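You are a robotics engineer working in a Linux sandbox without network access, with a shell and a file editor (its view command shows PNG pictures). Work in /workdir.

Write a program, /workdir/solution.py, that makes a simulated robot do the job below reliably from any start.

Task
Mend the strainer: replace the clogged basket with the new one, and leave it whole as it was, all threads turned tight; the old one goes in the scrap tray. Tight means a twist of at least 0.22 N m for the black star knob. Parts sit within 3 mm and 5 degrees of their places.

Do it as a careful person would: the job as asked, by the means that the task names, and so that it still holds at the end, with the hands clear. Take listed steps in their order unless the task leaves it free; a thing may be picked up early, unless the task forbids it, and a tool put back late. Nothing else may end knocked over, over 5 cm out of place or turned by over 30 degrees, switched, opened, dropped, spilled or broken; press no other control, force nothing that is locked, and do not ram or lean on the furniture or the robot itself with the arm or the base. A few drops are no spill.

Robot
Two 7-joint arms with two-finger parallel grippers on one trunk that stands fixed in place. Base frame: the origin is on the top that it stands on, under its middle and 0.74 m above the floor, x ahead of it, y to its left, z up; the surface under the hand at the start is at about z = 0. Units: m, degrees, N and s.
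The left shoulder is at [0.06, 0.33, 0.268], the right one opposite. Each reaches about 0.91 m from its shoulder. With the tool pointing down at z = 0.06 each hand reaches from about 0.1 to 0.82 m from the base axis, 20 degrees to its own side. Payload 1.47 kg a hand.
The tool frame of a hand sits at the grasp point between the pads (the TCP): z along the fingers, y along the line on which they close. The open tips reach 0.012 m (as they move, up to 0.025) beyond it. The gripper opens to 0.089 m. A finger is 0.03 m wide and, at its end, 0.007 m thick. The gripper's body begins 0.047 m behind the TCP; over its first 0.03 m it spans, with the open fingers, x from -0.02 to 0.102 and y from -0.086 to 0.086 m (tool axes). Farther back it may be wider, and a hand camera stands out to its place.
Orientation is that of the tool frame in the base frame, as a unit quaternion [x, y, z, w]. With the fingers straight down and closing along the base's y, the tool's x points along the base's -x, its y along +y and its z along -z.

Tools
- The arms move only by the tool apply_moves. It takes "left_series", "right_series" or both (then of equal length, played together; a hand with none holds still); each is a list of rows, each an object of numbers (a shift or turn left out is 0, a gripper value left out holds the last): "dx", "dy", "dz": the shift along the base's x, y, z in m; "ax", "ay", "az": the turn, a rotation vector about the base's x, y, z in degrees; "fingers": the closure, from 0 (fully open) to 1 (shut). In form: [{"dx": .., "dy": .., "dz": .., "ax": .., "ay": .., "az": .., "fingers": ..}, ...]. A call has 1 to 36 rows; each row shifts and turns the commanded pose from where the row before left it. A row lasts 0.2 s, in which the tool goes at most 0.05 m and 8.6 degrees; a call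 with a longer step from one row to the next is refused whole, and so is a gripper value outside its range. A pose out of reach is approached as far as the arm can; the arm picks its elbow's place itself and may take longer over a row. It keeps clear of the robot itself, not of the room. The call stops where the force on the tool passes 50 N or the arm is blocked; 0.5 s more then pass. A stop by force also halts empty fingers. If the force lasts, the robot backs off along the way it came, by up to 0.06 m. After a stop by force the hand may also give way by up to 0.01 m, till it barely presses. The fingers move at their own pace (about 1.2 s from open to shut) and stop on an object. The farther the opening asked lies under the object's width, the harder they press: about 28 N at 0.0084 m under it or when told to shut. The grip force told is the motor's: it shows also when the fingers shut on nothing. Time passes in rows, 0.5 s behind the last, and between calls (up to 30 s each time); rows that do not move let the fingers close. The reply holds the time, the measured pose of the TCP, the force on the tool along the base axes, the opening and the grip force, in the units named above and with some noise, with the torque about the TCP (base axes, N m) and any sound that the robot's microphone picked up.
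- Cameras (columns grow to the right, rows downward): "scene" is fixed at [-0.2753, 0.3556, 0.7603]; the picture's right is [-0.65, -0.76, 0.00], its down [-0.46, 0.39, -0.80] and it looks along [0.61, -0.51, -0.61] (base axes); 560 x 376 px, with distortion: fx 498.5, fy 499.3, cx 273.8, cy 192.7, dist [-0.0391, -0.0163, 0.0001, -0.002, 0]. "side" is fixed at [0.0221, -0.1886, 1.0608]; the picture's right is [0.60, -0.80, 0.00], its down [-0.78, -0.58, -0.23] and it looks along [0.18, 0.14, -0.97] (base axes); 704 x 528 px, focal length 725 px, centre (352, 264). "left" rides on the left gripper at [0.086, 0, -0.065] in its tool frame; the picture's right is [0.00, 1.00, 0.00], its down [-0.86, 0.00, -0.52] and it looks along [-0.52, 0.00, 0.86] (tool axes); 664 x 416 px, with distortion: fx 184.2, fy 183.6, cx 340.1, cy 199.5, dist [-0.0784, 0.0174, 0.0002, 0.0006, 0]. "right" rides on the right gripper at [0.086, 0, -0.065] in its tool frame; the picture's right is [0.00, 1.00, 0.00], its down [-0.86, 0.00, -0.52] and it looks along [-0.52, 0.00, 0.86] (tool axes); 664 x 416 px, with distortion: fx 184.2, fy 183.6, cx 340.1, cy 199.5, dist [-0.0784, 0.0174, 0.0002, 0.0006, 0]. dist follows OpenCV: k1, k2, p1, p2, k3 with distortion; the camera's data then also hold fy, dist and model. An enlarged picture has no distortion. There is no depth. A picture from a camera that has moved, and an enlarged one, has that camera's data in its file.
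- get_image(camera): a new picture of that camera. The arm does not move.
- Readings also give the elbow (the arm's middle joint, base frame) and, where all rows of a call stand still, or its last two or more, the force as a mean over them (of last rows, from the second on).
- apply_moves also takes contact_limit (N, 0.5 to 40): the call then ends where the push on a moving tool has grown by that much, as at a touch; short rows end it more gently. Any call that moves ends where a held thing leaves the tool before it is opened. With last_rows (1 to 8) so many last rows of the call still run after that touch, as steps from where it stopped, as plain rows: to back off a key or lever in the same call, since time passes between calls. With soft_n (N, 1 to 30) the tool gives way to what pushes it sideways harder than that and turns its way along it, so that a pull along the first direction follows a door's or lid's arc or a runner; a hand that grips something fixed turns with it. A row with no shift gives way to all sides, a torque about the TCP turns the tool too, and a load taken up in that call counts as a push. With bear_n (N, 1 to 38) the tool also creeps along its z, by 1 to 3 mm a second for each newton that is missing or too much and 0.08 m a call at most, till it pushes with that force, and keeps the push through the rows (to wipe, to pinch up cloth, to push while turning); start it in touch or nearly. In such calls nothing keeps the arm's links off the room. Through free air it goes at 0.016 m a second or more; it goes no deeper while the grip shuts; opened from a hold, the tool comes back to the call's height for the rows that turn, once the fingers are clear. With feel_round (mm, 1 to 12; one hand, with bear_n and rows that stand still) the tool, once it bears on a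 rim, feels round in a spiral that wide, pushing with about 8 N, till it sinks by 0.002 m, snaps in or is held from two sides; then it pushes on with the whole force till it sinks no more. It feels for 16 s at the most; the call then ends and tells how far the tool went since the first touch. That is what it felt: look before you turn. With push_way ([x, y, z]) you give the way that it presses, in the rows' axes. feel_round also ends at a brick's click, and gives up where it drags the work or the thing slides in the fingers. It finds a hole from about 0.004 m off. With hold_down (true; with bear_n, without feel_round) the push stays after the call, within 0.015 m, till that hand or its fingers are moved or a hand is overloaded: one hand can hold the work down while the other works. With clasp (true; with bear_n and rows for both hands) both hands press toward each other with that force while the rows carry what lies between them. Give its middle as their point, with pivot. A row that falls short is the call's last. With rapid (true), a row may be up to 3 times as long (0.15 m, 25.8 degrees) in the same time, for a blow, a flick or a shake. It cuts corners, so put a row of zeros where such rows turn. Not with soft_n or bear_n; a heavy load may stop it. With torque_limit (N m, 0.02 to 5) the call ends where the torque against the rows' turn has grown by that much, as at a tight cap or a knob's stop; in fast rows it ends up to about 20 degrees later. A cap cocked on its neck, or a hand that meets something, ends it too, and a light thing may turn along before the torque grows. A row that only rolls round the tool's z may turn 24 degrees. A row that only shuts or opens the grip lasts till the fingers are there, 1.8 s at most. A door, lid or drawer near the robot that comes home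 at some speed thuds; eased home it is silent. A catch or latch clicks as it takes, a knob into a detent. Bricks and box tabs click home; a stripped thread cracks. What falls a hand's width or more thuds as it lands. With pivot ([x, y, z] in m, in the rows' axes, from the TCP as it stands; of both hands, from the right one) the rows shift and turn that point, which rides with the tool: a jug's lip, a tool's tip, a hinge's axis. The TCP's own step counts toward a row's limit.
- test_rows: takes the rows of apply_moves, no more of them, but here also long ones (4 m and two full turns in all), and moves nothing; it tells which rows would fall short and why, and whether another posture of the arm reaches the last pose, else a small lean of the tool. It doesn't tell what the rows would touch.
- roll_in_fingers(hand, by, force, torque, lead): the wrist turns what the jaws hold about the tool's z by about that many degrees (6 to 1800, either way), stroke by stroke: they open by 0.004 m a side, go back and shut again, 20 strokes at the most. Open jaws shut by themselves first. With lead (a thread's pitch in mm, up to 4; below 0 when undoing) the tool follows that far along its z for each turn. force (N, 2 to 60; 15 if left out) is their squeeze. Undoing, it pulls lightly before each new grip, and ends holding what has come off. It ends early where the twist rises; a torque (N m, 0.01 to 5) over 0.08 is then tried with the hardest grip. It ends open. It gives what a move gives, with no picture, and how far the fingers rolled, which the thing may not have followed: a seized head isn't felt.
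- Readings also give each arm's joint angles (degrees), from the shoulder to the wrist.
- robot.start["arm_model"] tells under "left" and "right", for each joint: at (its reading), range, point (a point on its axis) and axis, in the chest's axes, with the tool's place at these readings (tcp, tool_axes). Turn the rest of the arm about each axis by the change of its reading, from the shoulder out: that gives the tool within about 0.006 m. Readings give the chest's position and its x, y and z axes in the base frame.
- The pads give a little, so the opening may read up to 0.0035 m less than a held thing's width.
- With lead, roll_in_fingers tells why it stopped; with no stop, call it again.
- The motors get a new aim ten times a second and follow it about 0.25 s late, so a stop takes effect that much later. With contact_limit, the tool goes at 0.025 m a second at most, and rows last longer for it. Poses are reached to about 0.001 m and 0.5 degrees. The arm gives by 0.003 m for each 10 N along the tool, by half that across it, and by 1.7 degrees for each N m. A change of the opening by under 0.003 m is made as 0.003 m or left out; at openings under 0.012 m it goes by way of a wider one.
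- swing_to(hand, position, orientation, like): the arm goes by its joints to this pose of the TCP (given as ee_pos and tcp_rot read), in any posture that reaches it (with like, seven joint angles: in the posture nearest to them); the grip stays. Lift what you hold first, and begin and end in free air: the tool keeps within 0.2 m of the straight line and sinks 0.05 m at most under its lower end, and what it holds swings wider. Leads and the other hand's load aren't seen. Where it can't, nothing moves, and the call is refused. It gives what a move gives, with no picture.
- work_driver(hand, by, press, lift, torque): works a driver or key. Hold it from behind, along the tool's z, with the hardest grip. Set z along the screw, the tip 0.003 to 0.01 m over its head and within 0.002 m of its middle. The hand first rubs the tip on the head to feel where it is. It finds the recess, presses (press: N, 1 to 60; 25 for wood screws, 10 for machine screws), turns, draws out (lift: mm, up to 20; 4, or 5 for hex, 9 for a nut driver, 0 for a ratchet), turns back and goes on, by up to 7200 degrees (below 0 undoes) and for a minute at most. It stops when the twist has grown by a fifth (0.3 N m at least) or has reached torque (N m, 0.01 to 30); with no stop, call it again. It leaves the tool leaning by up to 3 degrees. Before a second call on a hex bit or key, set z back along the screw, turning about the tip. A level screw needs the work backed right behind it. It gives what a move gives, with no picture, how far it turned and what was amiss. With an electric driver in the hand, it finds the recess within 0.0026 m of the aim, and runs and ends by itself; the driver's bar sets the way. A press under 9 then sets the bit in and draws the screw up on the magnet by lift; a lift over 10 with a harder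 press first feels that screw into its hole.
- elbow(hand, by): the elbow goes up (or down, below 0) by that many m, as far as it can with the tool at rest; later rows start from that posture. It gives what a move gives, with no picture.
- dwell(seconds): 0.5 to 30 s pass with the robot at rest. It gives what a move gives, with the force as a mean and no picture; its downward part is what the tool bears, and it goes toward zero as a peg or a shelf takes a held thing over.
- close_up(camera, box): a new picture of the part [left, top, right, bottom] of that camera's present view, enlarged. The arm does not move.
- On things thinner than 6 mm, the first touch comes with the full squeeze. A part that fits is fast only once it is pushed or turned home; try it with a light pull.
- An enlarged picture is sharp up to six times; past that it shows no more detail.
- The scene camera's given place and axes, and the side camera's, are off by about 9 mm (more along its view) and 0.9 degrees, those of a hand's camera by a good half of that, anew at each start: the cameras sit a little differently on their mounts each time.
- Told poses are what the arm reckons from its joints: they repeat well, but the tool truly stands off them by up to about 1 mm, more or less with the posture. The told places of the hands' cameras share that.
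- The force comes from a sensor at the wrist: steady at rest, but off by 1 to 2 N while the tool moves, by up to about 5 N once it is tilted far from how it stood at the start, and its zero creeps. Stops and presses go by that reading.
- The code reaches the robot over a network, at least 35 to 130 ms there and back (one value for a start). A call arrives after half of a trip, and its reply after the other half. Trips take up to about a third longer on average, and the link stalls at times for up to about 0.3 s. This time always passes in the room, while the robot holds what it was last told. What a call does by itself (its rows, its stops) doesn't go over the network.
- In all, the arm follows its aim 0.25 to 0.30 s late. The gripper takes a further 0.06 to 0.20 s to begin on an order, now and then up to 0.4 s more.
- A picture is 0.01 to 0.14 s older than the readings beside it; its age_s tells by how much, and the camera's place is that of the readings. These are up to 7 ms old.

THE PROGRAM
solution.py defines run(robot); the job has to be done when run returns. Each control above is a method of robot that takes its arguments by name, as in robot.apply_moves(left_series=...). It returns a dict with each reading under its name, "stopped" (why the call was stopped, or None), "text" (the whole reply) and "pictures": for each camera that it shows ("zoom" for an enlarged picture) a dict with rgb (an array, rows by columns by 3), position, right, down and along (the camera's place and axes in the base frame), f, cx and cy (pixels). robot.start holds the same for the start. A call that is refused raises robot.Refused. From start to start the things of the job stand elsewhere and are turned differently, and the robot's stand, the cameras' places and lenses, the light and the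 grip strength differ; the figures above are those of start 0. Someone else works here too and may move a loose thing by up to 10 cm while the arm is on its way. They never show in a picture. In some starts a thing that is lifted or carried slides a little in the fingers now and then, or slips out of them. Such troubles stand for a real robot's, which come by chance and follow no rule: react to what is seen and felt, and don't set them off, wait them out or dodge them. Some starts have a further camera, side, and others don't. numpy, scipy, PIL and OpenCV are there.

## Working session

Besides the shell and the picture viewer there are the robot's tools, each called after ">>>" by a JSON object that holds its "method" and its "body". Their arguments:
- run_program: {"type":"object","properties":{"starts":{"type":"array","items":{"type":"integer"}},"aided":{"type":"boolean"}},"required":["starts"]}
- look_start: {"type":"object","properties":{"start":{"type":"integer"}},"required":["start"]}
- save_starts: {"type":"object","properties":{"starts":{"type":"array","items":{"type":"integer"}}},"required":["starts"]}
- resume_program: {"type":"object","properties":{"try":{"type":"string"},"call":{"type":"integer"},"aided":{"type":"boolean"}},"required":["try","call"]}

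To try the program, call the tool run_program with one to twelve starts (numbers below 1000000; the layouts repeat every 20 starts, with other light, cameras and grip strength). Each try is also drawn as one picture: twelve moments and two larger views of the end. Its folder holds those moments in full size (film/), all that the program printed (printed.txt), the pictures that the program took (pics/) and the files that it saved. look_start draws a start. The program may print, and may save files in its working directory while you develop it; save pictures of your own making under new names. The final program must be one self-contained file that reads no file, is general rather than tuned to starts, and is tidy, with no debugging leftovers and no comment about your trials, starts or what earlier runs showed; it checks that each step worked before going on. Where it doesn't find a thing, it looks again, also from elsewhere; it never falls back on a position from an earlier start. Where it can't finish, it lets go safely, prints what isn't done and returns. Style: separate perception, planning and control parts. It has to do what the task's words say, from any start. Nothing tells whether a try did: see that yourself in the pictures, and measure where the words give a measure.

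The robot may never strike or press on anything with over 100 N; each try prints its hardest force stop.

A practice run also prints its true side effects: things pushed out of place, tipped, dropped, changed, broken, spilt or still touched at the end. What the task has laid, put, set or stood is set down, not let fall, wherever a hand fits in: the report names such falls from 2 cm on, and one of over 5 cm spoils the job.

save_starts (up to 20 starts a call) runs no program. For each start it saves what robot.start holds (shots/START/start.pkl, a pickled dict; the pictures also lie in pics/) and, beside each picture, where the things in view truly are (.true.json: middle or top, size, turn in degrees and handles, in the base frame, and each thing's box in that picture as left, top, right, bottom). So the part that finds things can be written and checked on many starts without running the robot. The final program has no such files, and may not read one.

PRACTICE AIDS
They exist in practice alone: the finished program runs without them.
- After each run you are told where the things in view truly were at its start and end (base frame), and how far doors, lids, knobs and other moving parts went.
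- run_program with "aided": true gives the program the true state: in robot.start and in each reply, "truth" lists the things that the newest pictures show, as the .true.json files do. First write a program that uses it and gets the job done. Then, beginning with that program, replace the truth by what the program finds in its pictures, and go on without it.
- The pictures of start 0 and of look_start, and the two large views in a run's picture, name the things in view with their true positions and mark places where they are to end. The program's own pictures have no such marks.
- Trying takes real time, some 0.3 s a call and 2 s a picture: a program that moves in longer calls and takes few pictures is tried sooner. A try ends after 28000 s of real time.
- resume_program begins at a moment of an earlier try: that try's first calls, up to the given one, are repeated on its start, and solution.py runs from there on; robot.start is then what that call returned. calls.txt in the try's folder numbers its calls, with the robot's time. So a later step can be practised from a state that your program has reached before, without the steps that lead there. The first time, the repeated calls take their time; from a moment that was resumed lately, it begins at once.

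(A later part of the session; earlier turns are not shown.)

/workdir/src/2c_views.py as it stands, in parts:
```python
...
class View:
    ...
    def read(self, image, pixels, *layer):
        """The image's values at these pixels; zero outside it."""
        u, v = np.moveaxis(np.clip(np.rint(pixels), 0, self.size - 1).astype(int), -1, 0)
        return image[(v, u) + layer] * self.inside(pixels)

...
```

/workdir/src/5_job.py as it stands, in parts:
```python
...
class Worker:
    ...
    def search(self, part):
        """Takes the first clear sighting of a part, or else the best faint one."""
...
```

>>> {"method": "run_program", "body": {"starts": [600,601,602,603,604,605,606,607,608,609,610,611]}}

```text
start 600: the program ran to its end; ended at 922 s after 590 calls; force stops 0; side effects: none; picture: runs/027_start600/film.png
truly, at the start (base frame, m): new basket middle [0.293, 0.031, 0.036], turned 72.0 degrees; bell cover middle [0.148, 0.007, 0.098], turned -45.0 degrees; yellow clamp bar middle [0.148, 0.007, 0.158], turned -45.0 degrees; black star knob middle [0.103, 0.052, 0.175], turned -45.0 degrees; black star knob middle [0.194, -0.038, 0.175], turned -45.0 degrees; scrap tray top [0.403, -0.219, 0.004], turned -45.0 degrees; leaflet middle [0.417, 0.198, 0.133], turned -63.0 degrees; scrap tray middle [0.403, -0.219, 0.02], turned -45.0 degrees
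truly, at the end (base frame, m): new basket middle [0.15, 0.007, 0.066], turned -107.0 degrees; bell cover middle [0.149, 0.007, 0.098], turned -45.0 degrees; yellow clamp bar middle [0.149, 0.006, 0.158], turned -45.0 degrees; black star knob middle [0.103, 0.052, 0.175], turned -75.0 degrees; black star knob middle [0.194, -0.038, 0.175], turned 168.0 degrees; clogged basket middle [0.404, -0.22, 0.04], turned -45.0 degrees; scrap tray top [0.403, -0.219, 0.004], turned -45.0 degrees; leaflet middle [0.417, 0.198, 0.133], turned -63.0 degrees
The strainer is mended, and the clogged basket is in the scrap tray.

start 601: the program ran to its end; ended at 1216 s after 781 calls; force stops 0; side effects: none; picture: runs/027_start601/film.png
truly, at the start (base frame, m): new basket middle [0.151, -0.197, 0.036], turned 54.0 degrees; bell cover middle [0.26, -0.15, 0.098], turned -90.0 degrees; yellow clamp bar middle [0.26, -0.15, 0.158], turned -90.0 degrees; black star knob middle [0.26, -0.086, 0.175], turned -90.0 degrees; black star knob middle [0.26, -0.214, 0.175], turned -90.0 degrees; scrap tray top [0.28, -0.49, 0.004], turned -90.0 degrees; scrap tray middle [0.28, -0.49, 0.02], turned -90.0 degrees; leaflet middle [0.513, -0.054, 0.133], turned -92.0 degrees
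truly, at the end (base frame, m): new basket middle [0.259, -0.151, 0.066], turned 7.0 degrees; magnet plug middle [0.26, -0.151, 0.106], turned -165.0 degrees; bell cover middle [0.259, -0.151, 0.098], turned -91.0 degrees; yellow clamp bar middle [0.26, -0.15, 0.158], turned -90.0 degrees; black star knob middle [0.26, -0.086, 0.175], turned 125.0 degrees; black star knob middle [0.26, -0.214, 0.175], turned 63.0 degrees; clogged basket middle [0.291, -0.504, 0.04], turned -105.0 degrees; scrap tray top [0.28, -0.49, 0.004], turned -90.0 degrees
The strainer is mended, and the clogged basket is in the scrap tray.

start 602: the program ran to its end; ended at 1000 s after 615 calls; force stops 0; side effects: none; picture: runs/027_start602/film.png
truly, at the start (base frame, m): new basket middle [0.218, -0.002, 0.036], turned -47.0 degrees; bell cover middle [0.31, -0.1, 0.098], turned -90.0 degrees; yellow clamp bar middle [0.31, -0.1, 0.158], turned -90.0 degrees; black star knob middle [0.31, -0.036, 0.175], turned -90.0 degrees; black star knob middle [0.31, -0.164, 0.175], turned -90.0 degrees; scrap tray top [0.33, -0.44, 0.004], turned -90.0 degrees; leaflet middle [0.583, -0.138, 0.133], turned -82.0 degrees
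truly, at the end (base frame, m): new basket middle [0.311, -0.099, 0.066], turned -121.0 degrees; bell cover middle [0.31, -0.1, 0.098], turned -89.0 degrees; yellow clamp bar middle [0.311, -0.1, 0.158], turned -90.0 degrees; black star knob middle [0.31, -0.036, 0.175], turned 121.0 degrees; black star knob middle [0.31, -0.164, 0.175], turned 109.0 degrees; clogged basket middle [0.33, -0.441, 0.04], turned -91.0 degrees; scrap tray top [0.33, -0.44, 0.004], turned -90.0 degrees; scrap tray middle [0.33, -0.44, 0.02], turned -90.0 degrees; leaflet middle [0.583, -0.138, 0.133], turned -82.0 degrees
The strainer is mended, and the clogged basket is in the scrap tray.

start 603: the program ran to its end; ended at 954 s after 638 calls; force stops 0; side effects: none; picture: runs/027_start603/film.png
truly, at the start (base frame, m): new basket middle [0.199, -0.241, 0.036], turned -33.0 degrees; bell cover middle [0.26, -0.05, 0.098], turned -90.0 degrees; yellow clamp bar middle [0.26, -0.05, 0.158], turned -90.0 degrees; black star knob middle [0.26, 0.014, 0.175], turned -90.0 degrees; black star knob middle [0.26, -0.114, 0.175], turned -90.0 degrees; scrap tray top [0.28, -0.39, 0.004], turned -90.0 degrees; leaflet middle [0.502, -0.025, 0.133], turned -79.0 degrees; scrap tray middle [0.28, -0.39, 0.02], turned -90.0 degrees
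truly, at the end (base frame, m): new basket middle [0.26, -0.05, 0.066], turned -1.0 degrees; bell cover middle [0.26, -0.049, 0.098], turned -90.0 degrees; yellow clamp bar middle [0.261, -0.049, 0.158], turned -90.0 degrees; black star knob middle [0.26, 0.014, 0.175], turned 123.0 degrees; black star knob middle [0.26, -0.114, 0.175], turned 125.0 degrees; clogged basket middle [0.28, -0.39, 0.04], turned -150.0 degrees; scrap tray top [0.28, -0.39, 0.004], turned -90.0 degrees; scrap tray middle [0.28, -0.39, 0.02], turned -90.0 degrees
The strainer is mended, and the clogged basket is in the scrap tray.

start 604: the program ran to its end; ended at 885 s after 548 calls; force stops 0; side effects: none; picture: runs/027_start604/film.png
truly, at the start (base frame, m): new basket middle [0.502, 0.174, 0.036], turned 94.0 degrees; bell cover middle [0.5, -0.01, 0.098], turned 180.0 degrees; yellow clamp bar middle [0.5, -0.01, 0.158], turned 180.0 degrees; black star knob middle [0.564, -0.01, 0.175], turned -180.0 degrees; black star knob middle [0.436, -0.01, 0.175], turned -180.0 degrees; scrap tray top [0.16, -0.03, 0.004], turned 180.0 degrees; leaflet middle [0.514, -0.257, 0.076], turned 161.0 degrees
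truly, at the end (base frame, m): new basket middle [0.5, -0.009, 0.066], turned 108.0 degrees; bell cover middle [0.5, -0.01, 0.098], turned -180.0 degrees; yellow clamp bar middle [0.501, -0.01, 0.158], turned 180.0 degrees; black star knob middle [0.564, -0.01, 0.175], turned 33.0 degrees; black star knob middle [0.436, -0.01, 0.175], turned 33.0 degrees; clogged basket middle [0.159, -0.031, 0.04], turned 165.0 degrees; scrap tray top [0.16, -0.03, 0.004], turned 180.0 degrees; leaflet middle [0.514, -0.257, 0.076], turned 161.0 degrees
The strainer is mended, and the clogged basket is in the scrap tray.

start 605: the program ran to its end; ended at 950 s after 594 calls; force stops 0; side effects: none; picture: runs/027_start605/film.png
truly, at the start (base frame, m): new basket middle [0.244, 0.096, 0.036], turned 46.0 degrees; bell cover middle [0.361, 0.205, 0.098], turned -135.0 degrees; yellow clamp bar middle [0.361, 0.205, 0.158], turned -135.0 degrees; black star knob middle [0.406, 0.25, 0.175], turned -135.0 degrees; black star knob middle [0.315, 0.16, 0.175], turned -135.0 degrees; scrap tray top [0.134, -0.05, 0.004], turned -135.0 degrees; leaflet middle [0.563, 0.019, 0.133], turned -127.0 degrees; red-plugged valve body middle [0.399, 0.506, 0.027], turned -122.0 degrees; scrap tray middle [0.134, -0.05, 0.02], turned -135.0 degrees
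truly, at the end (base frame, m): new basket middle [0.36, 0.204, 0.066], turned 61.0 degrees; bell cover middle [0.36, 0.205, 0.098], turned -135.0 degrees; yellow clamp bar middle [0.361, 0.205, 0.158], turned -135.0 degrees; black star knob middle [0.406, 0.25, 0.175], turned 77.0 degrees; black star knob middle [0.315, 0.16, 0.175], turned 19.0 degrees; clogged basket middle [0.134, -0.05, 0.04], turned -135.0 degrees; scrap tray top [0.134, -0.05, 0.004], turned -135.0 degrees
The strainer is mended, and the clogged basket is in the scrap tray.

start 606: the program ran to its end; ended at 935 s after 587 calls; force stops 0; side effects: none; picture: runs/027_start606/film.png
truly, at the start (base frame, m): new basket middle [0.31, 0.041, 0.036], turned -107.0 degrees; bell cover middle [0.148, 0.007, 0.098], turned -45.0 degrees; yellow clamp bar middle [0.148, 0.007, 0.158], turned -45.0 degrees; black star knob middle [0.103, 0.052, 0.175], turned -45.0 degrees; black star knob middle [0.194, -0.038, 0.175], turned -45.0 degrees; scrap tray top [0.366, -0.137, 0.004], turned 115.0 degrees; scrap tray middle [0.366, -0.137, 0.02], turned 115.0 degrees; leaflet middle [0.347, 0.332, 0.133], turned -47.0 degrees
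truly, at the end (base frame, m): new basket middle [0.149, 0.007, 0.066], turned -106.0 degrees; bell cover middle [0.148, 0.007, 0.098], turned -45.0 degrees; yellow clamp bar middle [0.149, 0.007, 0.158], turned -45.0 degrees; black star knob middle [0.103, 0.052, 0.175], turned 105.0 degrees; black star knob middle [0.194, -0.038, 0.175], turned -173.0 degrees; clogged basket middle [0.367, -0.137, 0.04], turned -45.0 degrees; scrap tray top [0.366, -0.137, 0.004], turned 115.0 degrees; scrap tray middle [0.366, -0.137, 0.02], turned 115.0 degrees
The strainer is mended, and the clogged basket is in the scrap tray.

start 607: the program ran to its end; ended at 972 s after 597 calls; force stops 0; side effects: none; picture: runs/027_start607/film.png
truly, at the start (base frame, m): new basket middle [0.186, -0.146, 0.036], turned 99.0 degrees; bell cover middle [0.31, -0.1, 0.098], turned -90.0 degrees; yellow clamp bar middle [0.31, -0.1, 0.158], turned -90.0 degrees; black star knob middle [0.31, -0.036, 0.175], turned -90.0 degrees; black star knob middle [0.31, -0.164, 0.175], turned -90.0 degrees; scrap tray top [0.33, -0.44, 0.004], turned -90.0 degrees; leaflet middle [0.522, 0.015, 0.133], turned -90.0 degrees
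truly, at the end (base frame, m): new basket middle [0.31, -0.099, 0.066], turned 99.0 degrees; bell cover middle [0.31, -0.1, 0.098], turned -90.0 degrees; yellow clamp bar middle [0.311, -0.1, 0.158], turned -90.0 degrees; black star knob middle [0.31, -0.036, 0.175], turned 123.0 degrees; black star knob middle [0.31, -0.164, 0.175], turned 124.0 degrees; clogged basket middle [0.33, -0.44, 0.04], turned -105.0 degrees; scrap tray top [0.33, -0.44, 0.004], turned -90.0 degrees; scrap tray middle [0.33, -0.44, 0.02], turned -90.0 degrees
The strainer is mended, and the clogged basket is in the scrap tray.

start 608: the program ran to its end; ended at 971 s after 623 calls; force stops 0; side effects: none; picture: runs/027_start608/film.png
truly, at the start (base frame, m): new basket middle [0.314, -0.295, 0.036], turned 113.0 degrees; bell cover middle [0.31, -0.1, 0.098], turned -90.0 degrees; yellow clamp bar middle [0.31, -0.1, 0.158], turned -90.0 degrees; black star knob middle [0.31, -0.036, 0.175], turned -90.0 degrees; black star knob middle [0.31, -0.164, 0.175], turned -90.0 degrees; scrap tray top [0.33, -0.44, 0.004], turned -90.0 degrees; leaflet middle [0.572, -0.043, 0.133], turned -101.0 degrees; scrap tray middle [0.33, -0.44, 0.02], turned -90.0 degrees
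truly, at the end (base frame, m): new basket middle [0.31, -0.1, 0.066], turned 97.0 degrees; bell cover middle [0.31, -0.1, 0.098], turned -90.0 degrees; yellow clamp bar middle [0.31, -0.1, 0.158], turned -90.0 degrees; black star knob middle [0.31, -0.036, 0.175], turned 3.0 degrees; black star knob middle [0.31, -0.164, 0.175], turned 119.0 degrees; clogged basket middle [0.331, -0.44, 0.04], turned -90.0 degrees; scrap tray top [0.33, -0.44, 0.004], turned -90.0 degrees
The strainer is mended, and the clogged basket is in the scrap tray.

start 609: the program ran to its end; ended at 1046 s after 704 calls; force stops 0; side effects: none; picture: runs/027_start609/film.png
truly, at the start (base frame, m): new basket middle [0.004, -0.223, 0.036], turned 40.0 degrees; bell cover middle [0.21, -0.1, 0.098], turned -90.0 degrees; yellow clamp bar middle [0.21, -0.1, 0.158], turned -90.0 degrees; black star knob middle [0.21, -0.036, 0.175], turned -90.0 degrees; black star knob middle [0.21, -0.164, 0.175], turned -90.0 degrees; scrap tray top [0.26, -0.338, 0.004], turned -23.0 degrees; leaflet middle [0.535, -0.109, 0.133], turned -100.0 degrees; scrap tray middle [0.26, -0.338, 0.02], turned -23.0 degrees
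truly, at the end (base frame, m): new basket middle [0.21, -0.101, 0.066], turned 102.0 degrees; bell cover middle [0.21, -0.1, 0.098], turned -90.0 degrees; yellow clamp bar middle [0.211, -0.101, 0.158], turned -90.0 degrees; black star knob middle [0.21, -0.036, 0.175], turned 123.0 degrees; black star knob middle [0.21, -0.164, 0.175], turned 5.0 degrees; clogged basket middle [0.297, -0.334, 0.04], turned -90.0 degrees; scrap tray top [0.26, -0.338, 0.004], turned -23.0 degrees
The strainer is mended, and the clogged basket is in the scrap tray.

start 610: the program ran to its end; ended at 837 s after 557 calls; force stops 0; side effects: none; picture: runs/027_start610/film.png
truly, at the start (base frame, m): new basket middle [0.483, -0.104, 0.036], turned 118.0 degrees; bell cover middle [0.5, 0.01, 0.098], turned 0.0 degrees; yellow clamp bar middle [0.5, 0.01, 0.158], turned 0.0 degrees; black star knob middle [0.436, 0.01, 0.175], turned 0.0 degrees; black star knob middle [0.564, 0.01, 0.175], turned 0.0 degrees; scrap tray top [0.701, 0.071, 0.004], turned -139.0 degrees; red-plugged valve body middle [0.26, -0.176, 0.027], turned 13.0 degrees
truly, at the end (base frame, m): new basket middle [0.5, 0.01, 0.066], turned 132.0 degrees; bell cover middle [0.5, 0.01, 0.098], turned 0.0 degrees; yellow clamp bar middle [0.5, 0.01, 0.158], turned 0.0 degrees; black star knob middle [0.436, 0.01, 0.175], turned -148.0 degrees; black star knob middle [0.564, 0.01, 0.175], turned -146.0 degrees; clogged basket middle [0.693, 0.08, 0.04], turned 0.0 degrees; scrap tray top [0.701, 0.071, 0.004], turned -139.0 degrees; leaflet middle [0.551, 0.354, 0.133], turned -2.0 degrees
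The strainer is mended, and the clogged basket is in the scrap tray.

start 611: the program ran to its end; ended at 947 s after 591 calls; force stops 0; side effects: none; picture: runs/027_start611/film.png
truly, at the start (base frame, m): new basket middle [0.665, -0.04, 0.036], turned 168.0 degrees; bell cover middle [0.5, -0.01, 0.098], turned 180.0 degrees; yellow clamp bar middle [0.5, -0.01, 0.158], turned 180.0 degrees; black star knob middle [0.564, -0.01, 0.175], turned -180.0 degrees; black star knob middle [0.436, -0.01, 0.175], turned -180.0 degrees; scrap tray top [0.16, -0.03, 0.004], turned 180.0 degrees; leaflet middle [0.634, -0.212, 0.133], turned -179.0 degrees
truly, at the end (base frame, m): new basket middle [0.501, -0.01, 0.066], turned -162.0 degrees; bell cover middle [0.499, -0.01, 0.098], turned 179.0 degrees; yellow clamp bar middle [0.5, -0.01, 0.158], turned 180.0 degrees; black star knob middle [0.564, -0.01, 0.175], turned -28.0 degrees; black star knob middle [0.436, -0.01, 0.175], turned 21.0 degrees; clogged basket middle [0.158, -0.03, 0.04], turned 61.0 degrees; scrap tray top [0.16, -0.03, 0.004], turned -180.0 degrees
The strainer is mended, and the clogged basket is in the scrap tray.
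```

```bash
cd /workdir; ls runs/027_start606 runs/027_start606/film; tail -30 runs/027_start606/calls.txt | cut -c1-260; cat dev/m.py; cat dev/hooks.py
```

```text
runs/027_start606:
calls.txt
film
film.png
pics
printed.txt
solution.py

runs/027_start606/film:
00_0s.png
01_43s.png
02_81s.png
03_118s.png
04_168s.png
05_236s.png
06_299s.png
07_417s.png
08_574s.png
09_710s.png
10_831s.png
11_935s.png
558 901.9 s apply_moves
559 902.0 s close_up
560 903.5 s apply_moves
561 904.8 s apply_moves
562 906.0 s apply_moves
563 907.3 s apply_moves
564 908.5 s apply_moves
565 909.8 s apply_moves
566 911.0 s apply_moves
567 912.2 s apply_moves
568 913.5 s apply_moves
569 914.7 s apply_moves
570 916.0 s apply_moves
571 917.2 s apply_moves
572 918.5 s apply_moves
573 919.9 s apply_moves
574 920.0 s test_rows
575 921.7 s apply_moves
576 922.5 s apply_moves
577 923.4 s apply_moves
578 923.5 s close_up
579 924.9 s apply_moves
580 926.1 s apply_moves
581 927.0 s apply_moves
582 927.8 s apply_moves
583 927.9 s test_rows
584 930.2 s apply_moves
585 931.0 s apply_moves
586 931.9 s apply_moves
587 934.5 s swing_to
import sys,cv2,numpy as np,glob
# montage: m.py out cols height files...
out,cols,H=sys.argv[1],int(sys.argv[2]),int(sys.argv[3]); ims=[]
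for f in sys.argv[4:]:
    im=cv2.imread(f)
    if im is None: print('missing',f); continue
    im=cv2.resize(im,(int(im.shape[1]*H/im.shape[0]),H),interpolation=cv2.INTER_AREA)
    cv2.putText(im,f.split('/')[-1][:-4],(4,16),0,0.5,(0,255,255),1); ims.append(im)
W=max(i.shape[1] for i in ims); ims=[np.pad(i,((0,0),(0,W-i.shape[1]),(0,0))) for i in ims]
while len(ims)%cols: ims.append(np.zeros_like(ims[0]))
cv2.imwrite('/workdir/v/'+out+'.png',np.vstack([np.hstack(ims[i:i+cols]) for i in range(0,len(ims),cols)]))


# ---- dev hooks (not in the final file) ----
import time as _time, pickle as _pickle, traceback as _tb
np.set_printoptions(precision=4, suppress=True, linewidth=220)
_LOG = open('log.txt', 'w'); _S = dict(n=0, t=0, truth=[], robot=None, depth=0)
def _log(*a): print(f"{_S['n']:4d} {_S['t']:6.1f}", ' ' * _S['depth'], *a, file=_LOG, flush=True)
_NAMES = {'knob': 'knob', 'bar': 'clamp bar', 'bell': 'bell', 'plug': 'plug', 'old basket': 'clogged', 'new basket': 'new basket', 'tray': 'tray'}
class _Spy:
    def __init__(s, r): s._r = r; s.start = r.start; s.Refused = r.Refused
    def __getattr__(s, name):
        def call(**k):
            _S['n'] += 1
            try: r = getattr(s._r, name)(**k)
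            except s._r.Refused as e: _log('REFUSED', name, str(e)[:200]); raise
            if r.get('clock') is not None: _S['t'] = r['clock']
            if 'truth' in r and r.get('pictures'): _S['truth'] = r['truth']
            ex = [l for l in r['text'].split('\n') if any(w in l for w in ('out of reach', 'fall short', 'sound', 'heard'))]
            if r.get('stopped') or ex: _log('  .', name, (r.get('stopped') or '')[:110], '|', ' / '.join(ex)[:170])
            return r
        return call
def _err(kind, pose):
    L = [t for t in _S['truth'] if _NAMES[kind] in t['name'] and 'centre' in t]
    if not L: return ''
    h = {'knob': .022, 'bar': .012, 'bell': .108, 'plug': .035, 'tray': .04}.get(kind, .072); c = pose(h / 2 * UP)
    t = min(L, key=lambda t: np.linalg.norm(c - t['centre']))
    return f"err {((c - t['centre']) * 1000).round(1)} ttilt {t['tilt']}"
def _ps(p): return f'{p.p} yaw {p.yaw:.0f} tilt {p.tilt:.0f}'
def _wrapf(name, after):
    f = globals()[name]
    def g(*a, **k):
        t = _time.process_time(); r = f(*a, **k); after(r, _time.process_time() - t, *a, **k); return r
    globals()[name] = g
def _vs(view):
    pic, lens, tool, gap = view.source
    return dict(pic=pic, mount=(lens.mount.p, lens.mount.R), table=lens.table_colour, tool=(tool.p, tool.R), gap=gap)
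def _save(tag, kind, pose, views, **more):
    w = _S['w']; sc = w.scene
    _pickle.dump(dict(kind=kind, pose=(pose.p, pose.R), views=[_vs(v) for v in views], truth=_S['truth'], site=(sc.site.p, sc.site.R), part=_S.get('part'),
        ground=(sc.ground.height * 500).astype(np.uint8), poses={p.name: (q.p, q.R) for p, q in sc.poses.items()}, load=w.arm.load and w.arm.load.name, **more), open(f"m_{_S['n']}_{tag}.pkl", 'wb'))
_wi = Worker.__init__
def _init(s, robot): _wi(s, robot); _S['w'] = s
Worker.__init__ = _init
_itw = Worker.in_the_way
def _in_the_way(s, part): _S['part'] = part.name; return _itw(s, part)
Worker.in_the_way = _in_the_way
def _a_rest(r, dt, kind, pose, views, others, *a, **k):
    if _S.get('quiet'): return
    _log('  rest', kind, f'{r[0]:.2f}', _ps(r[1]), _err(kind, r[1]))
    if r[0] < .45: _save('rest', kind, pose, views)
def _a_held(r, dt, kind, held, view, others):
    _log('  held', kind, f'{r[0]:.2f}', 'moved', ((r[1].p - held.p) * 1000).round(1), f'lean {upright_lean(r[1]):.1f}', _err(kind, view.tool @ r[1]))
    if r[0] < .33: _save('held', kind, held, [view])
_wrapf('measure_resting', _a_rest); _wrapf('measure_held', _a_held)
_idf, _ids = identify, identify_seated
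def identify(kind, spot, reach, views, others):
    t = _time.process_time(); _S['quiet'] = 1; r = _idf(kind, spot, reach, views, others); _S['quiet'] = 0
    _log('  identify', kind, f'{_time.process_time() - t:.0f}s', f'{r[0]:.2f}', _ps(r[1]), _err(kind, r[1])); _save('id', kind, Pose(spot), views, reach=reach); return r
def identify_seated(kind, seat, views, others):
    _S['quiet'] = 1; r = _ids(kind, seat, views, others); _S['quiet'] = 0
    _log('  seated', kind, f'{r[0]:.2f}', _ps(r[1]), _err(kind, r[1])); _save('seat', kind, seat, views); return r
def _a_new(r, dt, view, ground, known, centre, reach):
    _log('  new', [p[:2].round(3).tolist() for p in r[:3]], 'truth', [(t['centre'], t['tilt']) for t in _S['truth'] if _NAMES[{p.name: p for p in (*KNOBS, BAR, BELL, PLUG, OLD_BASKET, NEW_BASKET, TRAY)}[_S['part']].kind] in t['name'] and 'centre' in t])
    _save('new', '', Pose(centre), [view])
_wrapf('newcomers', _a_new)
_wrapf('candidates', lambda r, dt, kind, *a, **k: _log('  cand', kind, f'{dt:.1f}s', [(round(float(s), 2), p.p[:2].round(3).tolist(), round(p.tilt)) for s, p in r[:3]]))
_wrapf('calibrate', lambda r, dt, views, *a: _log('  calib', f'{r[0]:.2f}', _ps(r[1]), (views[0].lens.mount.p * 1000).round(1), _err('bar', r[1].raised(.152))))
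_wrapf('choose_drags', lambda r, dt, *a: r and _log('  drags', f'{dt:.1f}s', [(round(float(c), 1), s, round(t.yaw), round(t.lean), round(float(w), 3), d[:2].round(2).tolist()) for c, s, t, w, d in r[:2]]))
_wrapf('choose_main_side', lambda r, dt, *a: _log('  main', r))
_wrapf('choose_grips', lambda r, dt, *a: _log('  grips', r[0], f'{dt:.1f}s', [(round(float(c), 1), round(t.yaw), round(t.lean)) for c, t in r[1][:3]]))
def _wrapm(cls, name, after=None, before=True):
    f = getattr(cls, name)
    def g(self, *a, **k):
        if before: _log(name, *[getattr(x, 'name', type(x).__name__ if isinstance(x, Goal) else x) for x in a if isinstance(x, (Part, Goal, str))])
        _S['depth'] += 1
        try: r = f(self, *a, **k)
        except (Setback, Trouble) as e:
            if not hasattr(e, 'told'): e.told = 1; _log('!!', type(e).__name__, str(e)[:150])
            raise
        finally: _S['depth'] -= 1
        if after: after(self, r, *a, **k)
        return r
    setattr(cls, name, g)
for _n in ('take_off', 'scrap', 'put_on', 'make_tight', 'search', 'fetch', 'set_down', 'unscrew', 'run_down', 'withdraw', 'let_go', 'calibrate', 'go_home'): _wrapm(Worker, _n)
def _post(a):
    j = a.reading('joint angles'); t = a.tool; d = a.reading('elbow')[2] - arm_points(SHOULDERS[a.side], t.p[None], t.R)[0][0, 1, 2] - .06
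    return f'j {j[2]:.0f} {j[4]:.0f} {j[5]:.0f} e {d * 100:.0f}'
_wrapm(Arm, 'feel_round', lambda s, r: _log('  spiral', s.tool.p), False)
_wrapm(Worker, 'fly', lambda s, r, ch, *a, **k: _log('  at', s.arm.side, s.arm.tool.p, f'yaw {s.arm.tool.yaw:.0f} lean {s.arm.tool.lean:.0f}', 'NONE' if r is None else f'cost {[c for c, t in ch if t is r][0]:.1f}', _post(s.arm)), False)
_wrapm(Worker, 'take', lambda s, r, *a: _log('  gap', s.arm.gap), False)
_wrapm(Worker, 'take_knob', lambda s, r, k, *a, **kw: _log('  stroke', np.round(s.strokes[k])), False)
_wrapm(Arm, 'feel_to', lambda s, r, pose, f: _log('  felt', r, 'dz', round((s.tool.p[2] - pose.p[2]) * 1000, 1), s.reading('wrist_force')), False)
def _a_play(s, r, rows, **k):
    if any(abs(x.get('az', 0)) > 10 or x.get('az') in (-4, -8) or x.get('dz') == .003 for x in rows) and not any('ax' in x for x in rows):
        _log('   ~', s.tool.p, f'{s.tool.yaw:.0f}', s.gap, s.reading('wrist_force'), s.reading('torque'))
_wrapm(Arm, 'play', _a_play, False)
def _a_map(s, r):
    G = s.scene.ground; im = cv2.applyColorMap((np.minimum(G.height / .28, 1) * 255).astype(np.uint8), cv2.COLORMAP_JET); im[G.height == 0] = 200; im[G.relief(s.scene.things()) > 0] = 0
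    cv2.imwrite('ground.png', im[::-1, ::-1])
_wrapm(Worker, 'map_table', _a_map, False)
_run = run
def run(robot):
    try: _run(_Spy(robot))
    except Exception as e: _log(_tb.format_exc()); print("CRASH", repr(e)[:100])
    finally: _log('END')
_wrapf('hollowness', lambda r, dt, end, view, others: (_log('  hollow', f'{r:.3f}', 'facing', round(float(end.axis @ unit(view.camera.p - end.p)), 2)), _save('end', '', end, [view])))
```

View /workdir/runs/027_start606/film.png

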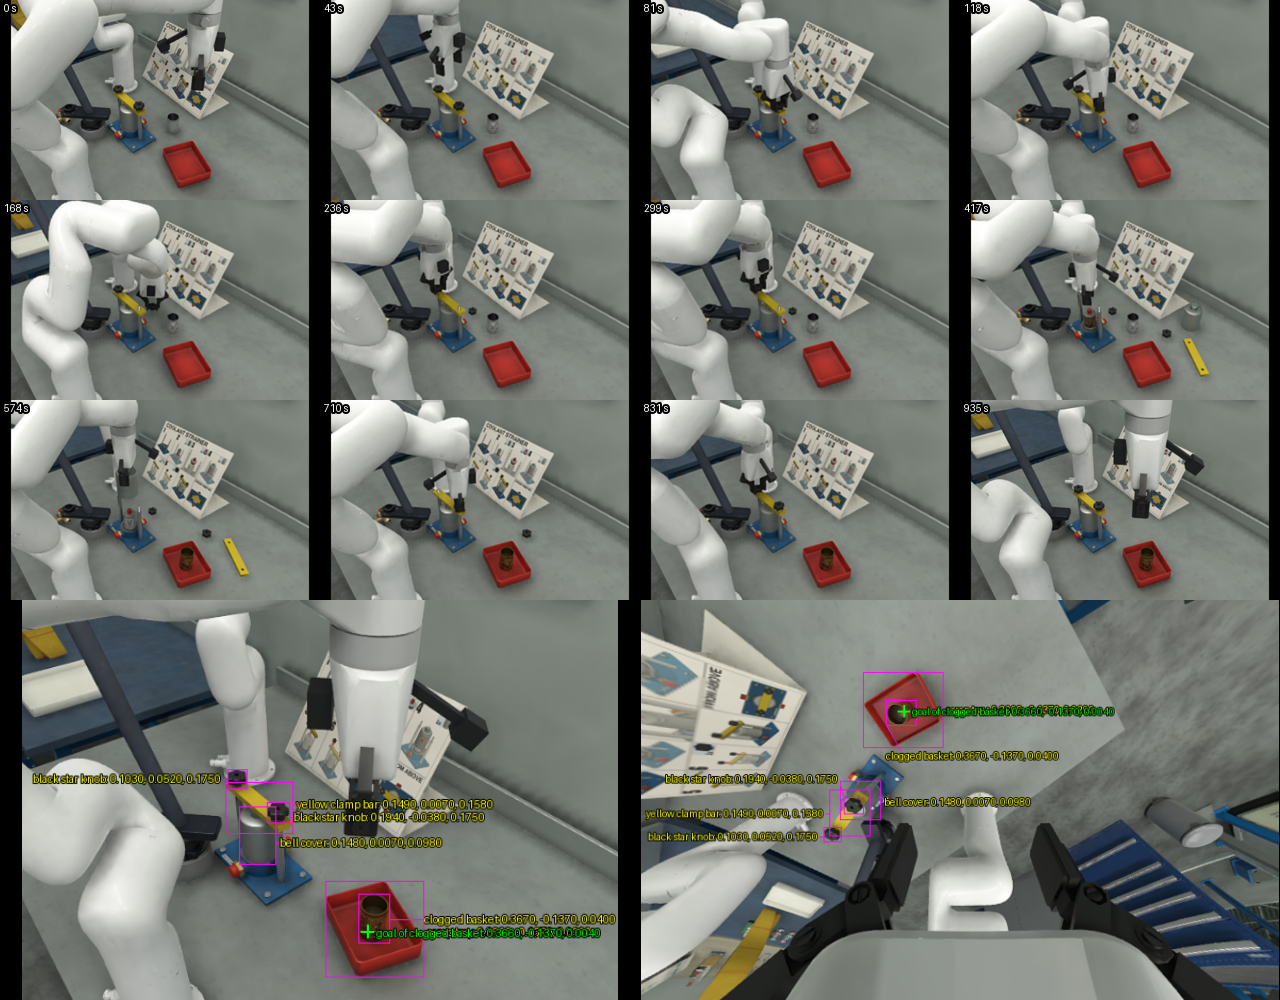

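```bash
cd /workdir; cat > dev/tq.py <<'E'
import sys,glob,re
for f in sorted(sum([glob.glob(f'runs/{r}_*/log.txt') for r in sys.argv[1:]],[])):
    L=open(f).read().split('\n'); cur=None
    for l in L:
        if 'make_tight' in l or 'withdraw' in l:
            if cur is not None: print(f[5:17],' '.join(cur))
            cur=[] if 'make_tight' in l else None
        elif cur is not None and ' ~ ' in l:
            v=re.findall(r'\[([^\]]*)\]',l); cur.append(f'{float(v[-1].split()[2])*100:.0f}')
        elif cur is not None and 'stroke' in l: cur.append('|')
        elif cur is not None and ' rest ' in l and cur and cur[-1]!='|' : cur.append('y'+re.search(r'yaw (-?\d+)',l).group(1)) if '|' in cur else None
E
python3 dev/tq.py 025 026; for s in 600 601 602 603 604 605 606 607 608 609 610 611; do awk '{print $4}' runs/027_start$s/calls.txt | tail -75 | uniq -c | awk '$1>5{printf "%s ", $1}'; echo " $s"; done
```

```text
025_start500 | 16 15 13 16 16 26 13 -7 -19 34 53 58 y50
025_start500 | 22 14 20 35 46 59 y46
025_start520 | 31 42 42 y169
025_start520 | 9 31 1 37 47 53 y107
025_start521 | 18 26 31 30 23 10 1 24 31 57 y66
025_start521 | 30 22 45 51 y61
025_start522 | 18 32 23 38 18 20 12 7 42 23 44 y124
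025_start522 | 16 20 35 36 26 21 17 8 37 48 y125
025_start524 | 7 23 20 33 22 5 2 3 24 37 66 y91
025_start524 | 9 14 36 24 21 11 8 6 25 41 45 y151
025_start526 | 12 24 30 38 30 28 22 9 -17 35 50 63 y169
025_start526 | 18 16 28 50 35 y107
025_start529 | 10 12 19 32 9 10 6 28 43 35 y3
025_start529 | 11 39 56 y64
025_start530 | 23 31 21 33 46 41 y94
025_start530 | 14 13 25 21 23 12 12 -6 32 55 42 y33
025_start531 | 14 -4 11 27 30 35 50 y158
025_start531 | 11 12 17 31 21 45 57 y152
025_start533 | 5 16 33 32 25 17 5 24 22 54 y33
025_start533 | 9 19 28 19 21 17 5 3 17 43 39 52 y32
025_start537 | 46 38 39 y153
025_start537 | 43 45 52 y154
025_start539 | 23 12 21 26 14 18 6 7 38 39 44 y78
025_start539 | 1 9 14 27 25 27 14 13 9 18 40 38 58 y77
026_start541 | 18 33 30 27 27 18 13 25 46 y69
026_start541 | 12 7 28 51 57 y61
026_start543 | 11 16 23 30 27 29 17 20 -10 33 40 59 y125
026_start543 | 27 37 49 y168
026_start545 | 18 14 27 38 49 y81
026_start545 | 8 15 18 20 28 12 -5 -13 29 49 55 y78
026_start546 | 20 17 41 32 23 8 12 21 49 40 y172
026_start546 | 19 30 34 29 15 19 6 34 43 70 y108
026_start547 | 4 30 26 11 17 5 14 47 61 y124
026_start547 | 24 21 19 23 18 -1 -1 40 36 56 y123
026_start548 | 22 29 21 58 y113
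026_start548 | 14 25 22 31 35 44 y169
026_start552 | 2 28 21 31 43 54 y152
026_start552 | 10 14 10 41 39 47 y157
026_start554 | 27 57 54 y64
026_start554 | 45 36 46 y60
026_start555 | 4 13 16 28 27 23 19 6 3 24 48 63 y124
026_start555 | 7 18 18 20 46 36 39 y-179
026_start556 | 1 17 18 22 22 15 8 31 41 50 y125
026_start556 | 12 18 16 40 16 17 18 9 22 35 57 y124
026_start558 | 25 29 32 50 y64
026_start558 | 9 27 33 21 38 49 y62
17 7  600
12 13 6  601
6 13 15  602
10 12 7  603
16 7 8 7  604
9 8 12  605
6 11 14  606
9 12 13  607
17 7  608
8 6  609
12 14 10  610
6 13 7  611
```

```bash
cd /workdir; for r in 026_start555 026_start554; do n=$(grep -n make_tight runs/$r/log.txt | head -1 | cut -d: -f1); sed -n "$((n-7)),$((n+32))p" runs/$r/log.txt | cut -c1-150 | grep -v 'felt\|let_go'; echo; done
```

```text
 545  893.5       ~ [0.2597 0.0137 0.1924] -90 0.034 [ 2.   3.9 -0.1] [ 0.   -0.03  0.04]
 546  896.8       ~ [0.2587 0.0139 0.1924] 150 0.0456 [-0.2 -0.1 -0.2] [ 0.01 -0.03 -0.02]
 548  899.8       . apply_moves stopped in row 3 (right hand): the torque grew by the amount asked; the commanded pose is now the measured one | 
 548  899.8       ~ [0.2606 0.0131 0.1921] 130 0.0333 [ 1.8 -1.1  1. ] [ 0.   -0.03 -0.09]
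 551  903.0      at right [0.2597 0.0139 0.2323] yaw 131 lean 0 cost 0.0 j 10 3 64 e -0
 552  903.0      rest knob 0.65 [0.2592 0.0135 0.164 ] yaw 150 tilt 0 err [-0.8 -0.5  0. ] ttilt 0
 552  903.0  make_tight first knob
 556  907.2      at right [ 0.2586 -0.1149  0.233 ] yaw 156 lean 0 cost 0.0 j -1 -1 68 e -0
 557  907.2      rest knob 0.68 [ 0.259  -0.1142  0.1641] yaw 156 tilt 0 err [-1.  -0.2  0.1] ttilt 0
 561  910.6      at right [ 0.2583 -0.1133  0.2328] yaw 156 lean 0 cost 0.0 j -1 -1 68 e -0
 563  913.4       rest knob 0.66 [ 0.2588 -0.1146  0.1641] yaw 155 tilt 0 err [-1.2 -0.6  0.1] ttilt 0
 564  915.0      gap 0.0352
 564  915.0     stroke [-84. 240.]
 565  916.3      ~ [ 0.2586 -0.1134  0.1923] 148 0.0352 [-1.3  4.3 -0.2] [0.03 0.06 0.04]
 566  917.5      ~ [ 0.2588 -0.1134  0.1923] 140 0.0352 [ 1.4  7.2 -0.2] [-0.09 -0.04  0.13]
 567  919.0      ~ [ 0.2588 -0.1134  0.1923] 136 0.0352 [-1.2  5.4 -0.2] [0.08 0.11 0.16]
 568  920.2      ~ [ 0.2589 -0.1134  0.1923] 132 0.0352 [ 0.9  5.9 -0.2] [ 0.27 -0.21  0.28]
 569  921.4      ~ [ 0.2594 -0.1136  0.1923] 128 0.0352 [-0.1  4.1 -0.1] [ 0.16 -0.19  0.27]
 570  922.7      ~ [ 0.2592 -0.1131  0.1924] 125 0.0348 [ 3.4  6.7 -0.3] [-0.17  0.12  0.23]
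 571  923.9      ~ [ 0.2597 -0.1141  0.1925] 120 0.0348 [ 1.   3.8 -0.1] [-0.15  0.09  0.19]
 572  925.1      ~ [ 0.2596 -0.1137  0.1926] 116 0.034 [ 5.   3.8 -0.2] [-0.21  0.13  0.06]
 573  926.4      ~ [ 0.2596 -0.114   0.1926] 112 0.0333 [ 2.7  3.4 -0.1] [ 0.1  -0.13  0.03]
 574  927.6      ~ [ 0.2597 -0.1144  0.1927] 108 0.0329 [4.9 0.7 1.3] [-0.16 -0.01  0.24]
 575  928.9      ~ [ 0.2596 -0.1142  0.1927] 105 0.0325 [2.1 2.4 1.2] [ 0.07 -0.06  0.48]
 576  930.1      ~ [ 0.2596 -0.1142  0.1927] 101 0.0329 [0.8 2.  2.8] [-0.14  0.15  0.63]
 579  933.1      at right [ 0.2584 -0.1154  0.2323] yaw 100 lean -0 cost 0.0 j 9 5 68 e -0
 580  933.1      rest knob 0.68 [ 0.2591 -0.1142  0.164 ] yaw 124 tilt 0 err [-0.9 -0.2  0. ] ttilt 0
 580  933.1  make_tight second knob
 584  939.1      at right [0.2592 0.0134 0.2335] yaw -150 lean -0 cost 0.0 j 1 0 63 e -0
 585  939.1      rest knob 0.62 [0.2585 0.0133 0.1641] yaw 150 tilt 0 err [-1.5 -0.7  0.1] ttilt 0
 589  942.5      at right [0.2597 0.0142 0.2332] yaw -150 lean -0 cost 0.0 j 1 0 63 e -0
 591  945.4       rest knob 0.65 [0.2588 0.0132 0.1641] yaw 150 tilt 0 err [-1.2 -0.8  0.1] ttilt 0
 592  947.0      gap 0.034
 592  947.0     stroke [-30. 240.]
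 593  948.2      ~ [0.2582 0.0134 0.1912] -158 0.034 [-2.1  2.  -0.2] [ 0.   -0.07  0.07]
 594  949.4      ~ [0.2581 0.0136 0.1912] -166 0.034 [-2.1  2.2 -0.1] [-0.02 -0.04  0.18]

 566  919.7       ~ [0.2601 0.0141 0.1928] -150 0.0351 [ 0.7 -2.5  0.6] [ 0.06 -0.04  0.03]
 567  923.0       ~ [0.2587 0.0149 0.1916] 91 0.0455 [-0.5 -0.1 -0.3] [ 0.02 -0.08  0.  ]
 569  925.9       . apply_moves stopped in row 3 (left hand): the torque grew by the amount asked; the commanded pose is now the measured one | 
 569  925.9       ~ [0.2603 0.0138 0.1925] 68 0.0325 [-0.7 -2.2 -0.2] [ 0.05 -0.09 -0.2 ]
 574  930.8      at left [0.2599 0.0144 0.2329] yaw 68 lean 0 cost 0.0 j 39 16 66 e -1
 575  930.8      rest knob 0.65 [0.2591 0.0145 0.1641] yaw 61 tilt 0 err [-0.9  0.5  0.1] ttilt 0
 575  930.8  make_tight first knob
 579  935.0      at left [ 0.2595 -0.1139  0.2325] yaw 70 lean -0 cost 0.0 j 55 -4 64 e -0
 580  935.0      rest knob 0.67 [ 0.2595 -0.1139  0.1641] yaw 10 tilt 0 err [-0.5  0.1  0.1] ttilt 0
 584  938.5      at left [ 0.2593 -0.1139  0.2331] yaw 70 lean 0 cost 0.0 j 55 -5 64 e -0
 586  941.3       rest knob 0.62 [ 0.2593 -0.1139  0.1642] yaw 10 tilt 0 err [-0.7  0.1  0.2] ttilt 0
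 587  942.9      gap 0.0339
 587  942.9     stroke [-170.  240.]
 588  944.1      ~ [ 0.261  -0.1129  0.1916] 62 0.0325 [1.4 1.9 2.5] [ 0.02 -0.43  0.27]
 589  945.4      ~ [ 0.261  -0.1128  0.1916] 59 0.0325 [2.7 0.  0.5] [ 0.   -0.25  0.57]
 590  946.6      ~ [ 0.2611 -0.1129  0.1916] 55 0.0328 [2.2 2.  1.4] [-0.24 -0.46  0.54]
 594  951.0      at left [ 0.2614 -0.1132  0.2322] yaw 55 lean 0 cost 0.0 j 55 -6 65 e -0
 595  951.0      rest knob 0.69 [ 0.2592 -0.1138  0.164 ] yaw 64 tilt 0 err [-0.8  0.2  0. ] ttilt 0
 595  951.0  make_tight second knob
 598  954.6      at left [0.2583 0.0145 0.2329] yaw 61 lean 0 cost 0.0 j 41 18 66 e -1
 599  954.6      rest knob 0.69 [0.2593 0.0143 0.1641] yaw 61 tilt 0 err [-0.7  0.3  0.1] ttilt 0
 603  958.0      at left [0.2584 0.0149 0.2338] yaw 61 lean -0 cost 0.0 j 41 18 66 e -1
 605  960.9       rest knob 0.66 [0.2593 0.0144 0.1641] yaw 61 tilt 0 err [-0.7  0.4  0.1] ttilt 0
 606  962.7      gap 0.0339
 606  962.7     stroke [-179.  240.]
 607  963.9      ~ [0.2612 0.0152 0.1912] 54 0.0348 [ 4.3  0.1 -0.1] [ 0.13 -0.16  0.45]
 608  965.2      ~ [0.2609 0.0148 0.1912] 50 0.0351 [2.1 0.2 1.3] [ 0.19 -0.12  0.36]
 609  966.4      ~ [0.2612 0.015  0.1913] 46 0.0351 [ 5.7 -2.8 -0.1] [-0.04 -0.2   0.46]
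 613  970.9      at left [0.2612 0.0154 0.2316] yaw 46 lean -0 cost 0.0 j 38 16 66 e -1
 614  970.9      rest knob 0.65 [0.2592 0.0145 0.164 ] yaw 60 tilt 0 err [-0.8  0.5  0. ] ttilt 0
 614  970.9  withdraw
 618  975.2   go_home
 622  979.2      at left [0.263  0.0142 0.4196] yaw 46 lean -0 cost 0.0 j 34 12 96 e -1
 623  981.9  END
```

```bash
cd /workdir; for d in runs/026_*; do echo "== $d $(tail -1 $d/log.txt)"; grep '!!\|spiral\|NONE' $d/log.txt | grep -v 'out of reach' | cut -c1-110 | head -8; done
```

```text
== runs/026_start541  789 1250.6  END
 282  476.9      at left [ 0.2586 -0.1495  0.094 ] yaw -45 lean 0 NONE j 22 -11 46 e -0
 365  602.4      at right [ 0.1507 -0.1904  0.0646] yaw -90 lean 30 NONE j 71 28 67 e -6
 392  630.5      at right [ 0.1189 -0.1844  0.0645] yaw -90 lean 30 NONE j 72 32 70 e -7
 425  674.8      at right [ 0.2628 -0.3143  0.0629] yaw 135 lean 30 NONE j -62 -5 56 e -2
 452  704.5      at right [ 0.377  -0.3293  0.0649] yaw 105 lean 0 NONE j -39 -15 32 e -0
 481  752.0    !! Lost the new basket was not where it should be
== runs/026_start543  652 1040.5  END
 274  459.2      at right [ 0.3022 -0.4225  0.1278] yaw 15 lean -0 NONE j -21 -16 52 e -1
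 326  528.9      at right [ 0.2049 -0.2405  0.0617] yaw 15 lean -30 NONE j 6 7 61 e -0
 354  563.2      at right [0.1851 0.1885 0.0618] yaw -16 lean -30 NONE j 32 17 47 e -1
 557  887.3      spiral [0.2588 0.0159 0.2001]
== runs/026_start545  562  938.4  END
 409  667.9      spiral [0.3162 0.1596 0.1995]
== runs/026_start546  599  936.8  END
== runs/026_start547  593  908.5  END
 291  459.7      at right [ 0.1876 -0.1434  0.0638] yaw 60 lean -15 NONE j 55 28 54 e -2
== runs/026_start548  557  904.5  END
 411  637.5      spiral [ 0.3104 -0.1644  0.1985]
 467  761.6      spiral [ 0.3105 -0.0369  0.1977]
== runs/026_start549 1046 1375.3  END
 144  237.8    !! Lost the first knob was not where it should be
 315  499.4      !! Lost the magnet plug was not where it should be
 414  613.1      at right [-0.0015 -0.2166  0.0622] yaw 120 lean -30 NONE j 65 34 73 e -6
 443  654.5    !! Lost the new basket was not where it should be
 508  736.7      !! Lost the magnet plug was not where it should be
 801 1054.1      at left [ 0.2603 -0.0283  0.3005] yaw 175 lean 0 NONE j 12 3 75 e -0
 801 1054.1      at left [ 0.2603 -0.0283  0.3005] yaw 175 lean 0 NONE j 12 3 75 e -0
 806 1062.5      at left [ 0.3006 -0.2285  0.3003] yaw 6 lean -0 NONE j 6 -3 85 e -0
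== runs/026_start552  624  934.8  END
 262  423.2      at right [0.4991 0.01   0.0946] yaw 135 lean -0 NONE j 54 -37 57 e -3
 325  496.3      at right [0.6079 0.13   0.0601] yaw 105 lean 45 NONE j 41 12 44 e -2
== runs/026_start554  623  981.9  END
 264  440.9      at left [ 0.2587 -0.049   0.0959] yaw 45 lean -0 NONE j 44 -6 40 e -0
 501  797.8    !! Lost the second knob was not where it should be
== runs/026_start555  612  971.2  END
 265  443.5      !! Lost the clogged basket was not where it should be
 394  619.3    !! Lost the clamp bar was not where it should be
== runs/026_start556  549  869.3  END
== runs/026_start558  660  988.6  END
 173  316.6    !! Lost the second knob was not where it should be
 341  537.5      !! Lost the magnet plug was not where it should be
 365  564.5    !! Lost the magnet plug was not where it should be
```

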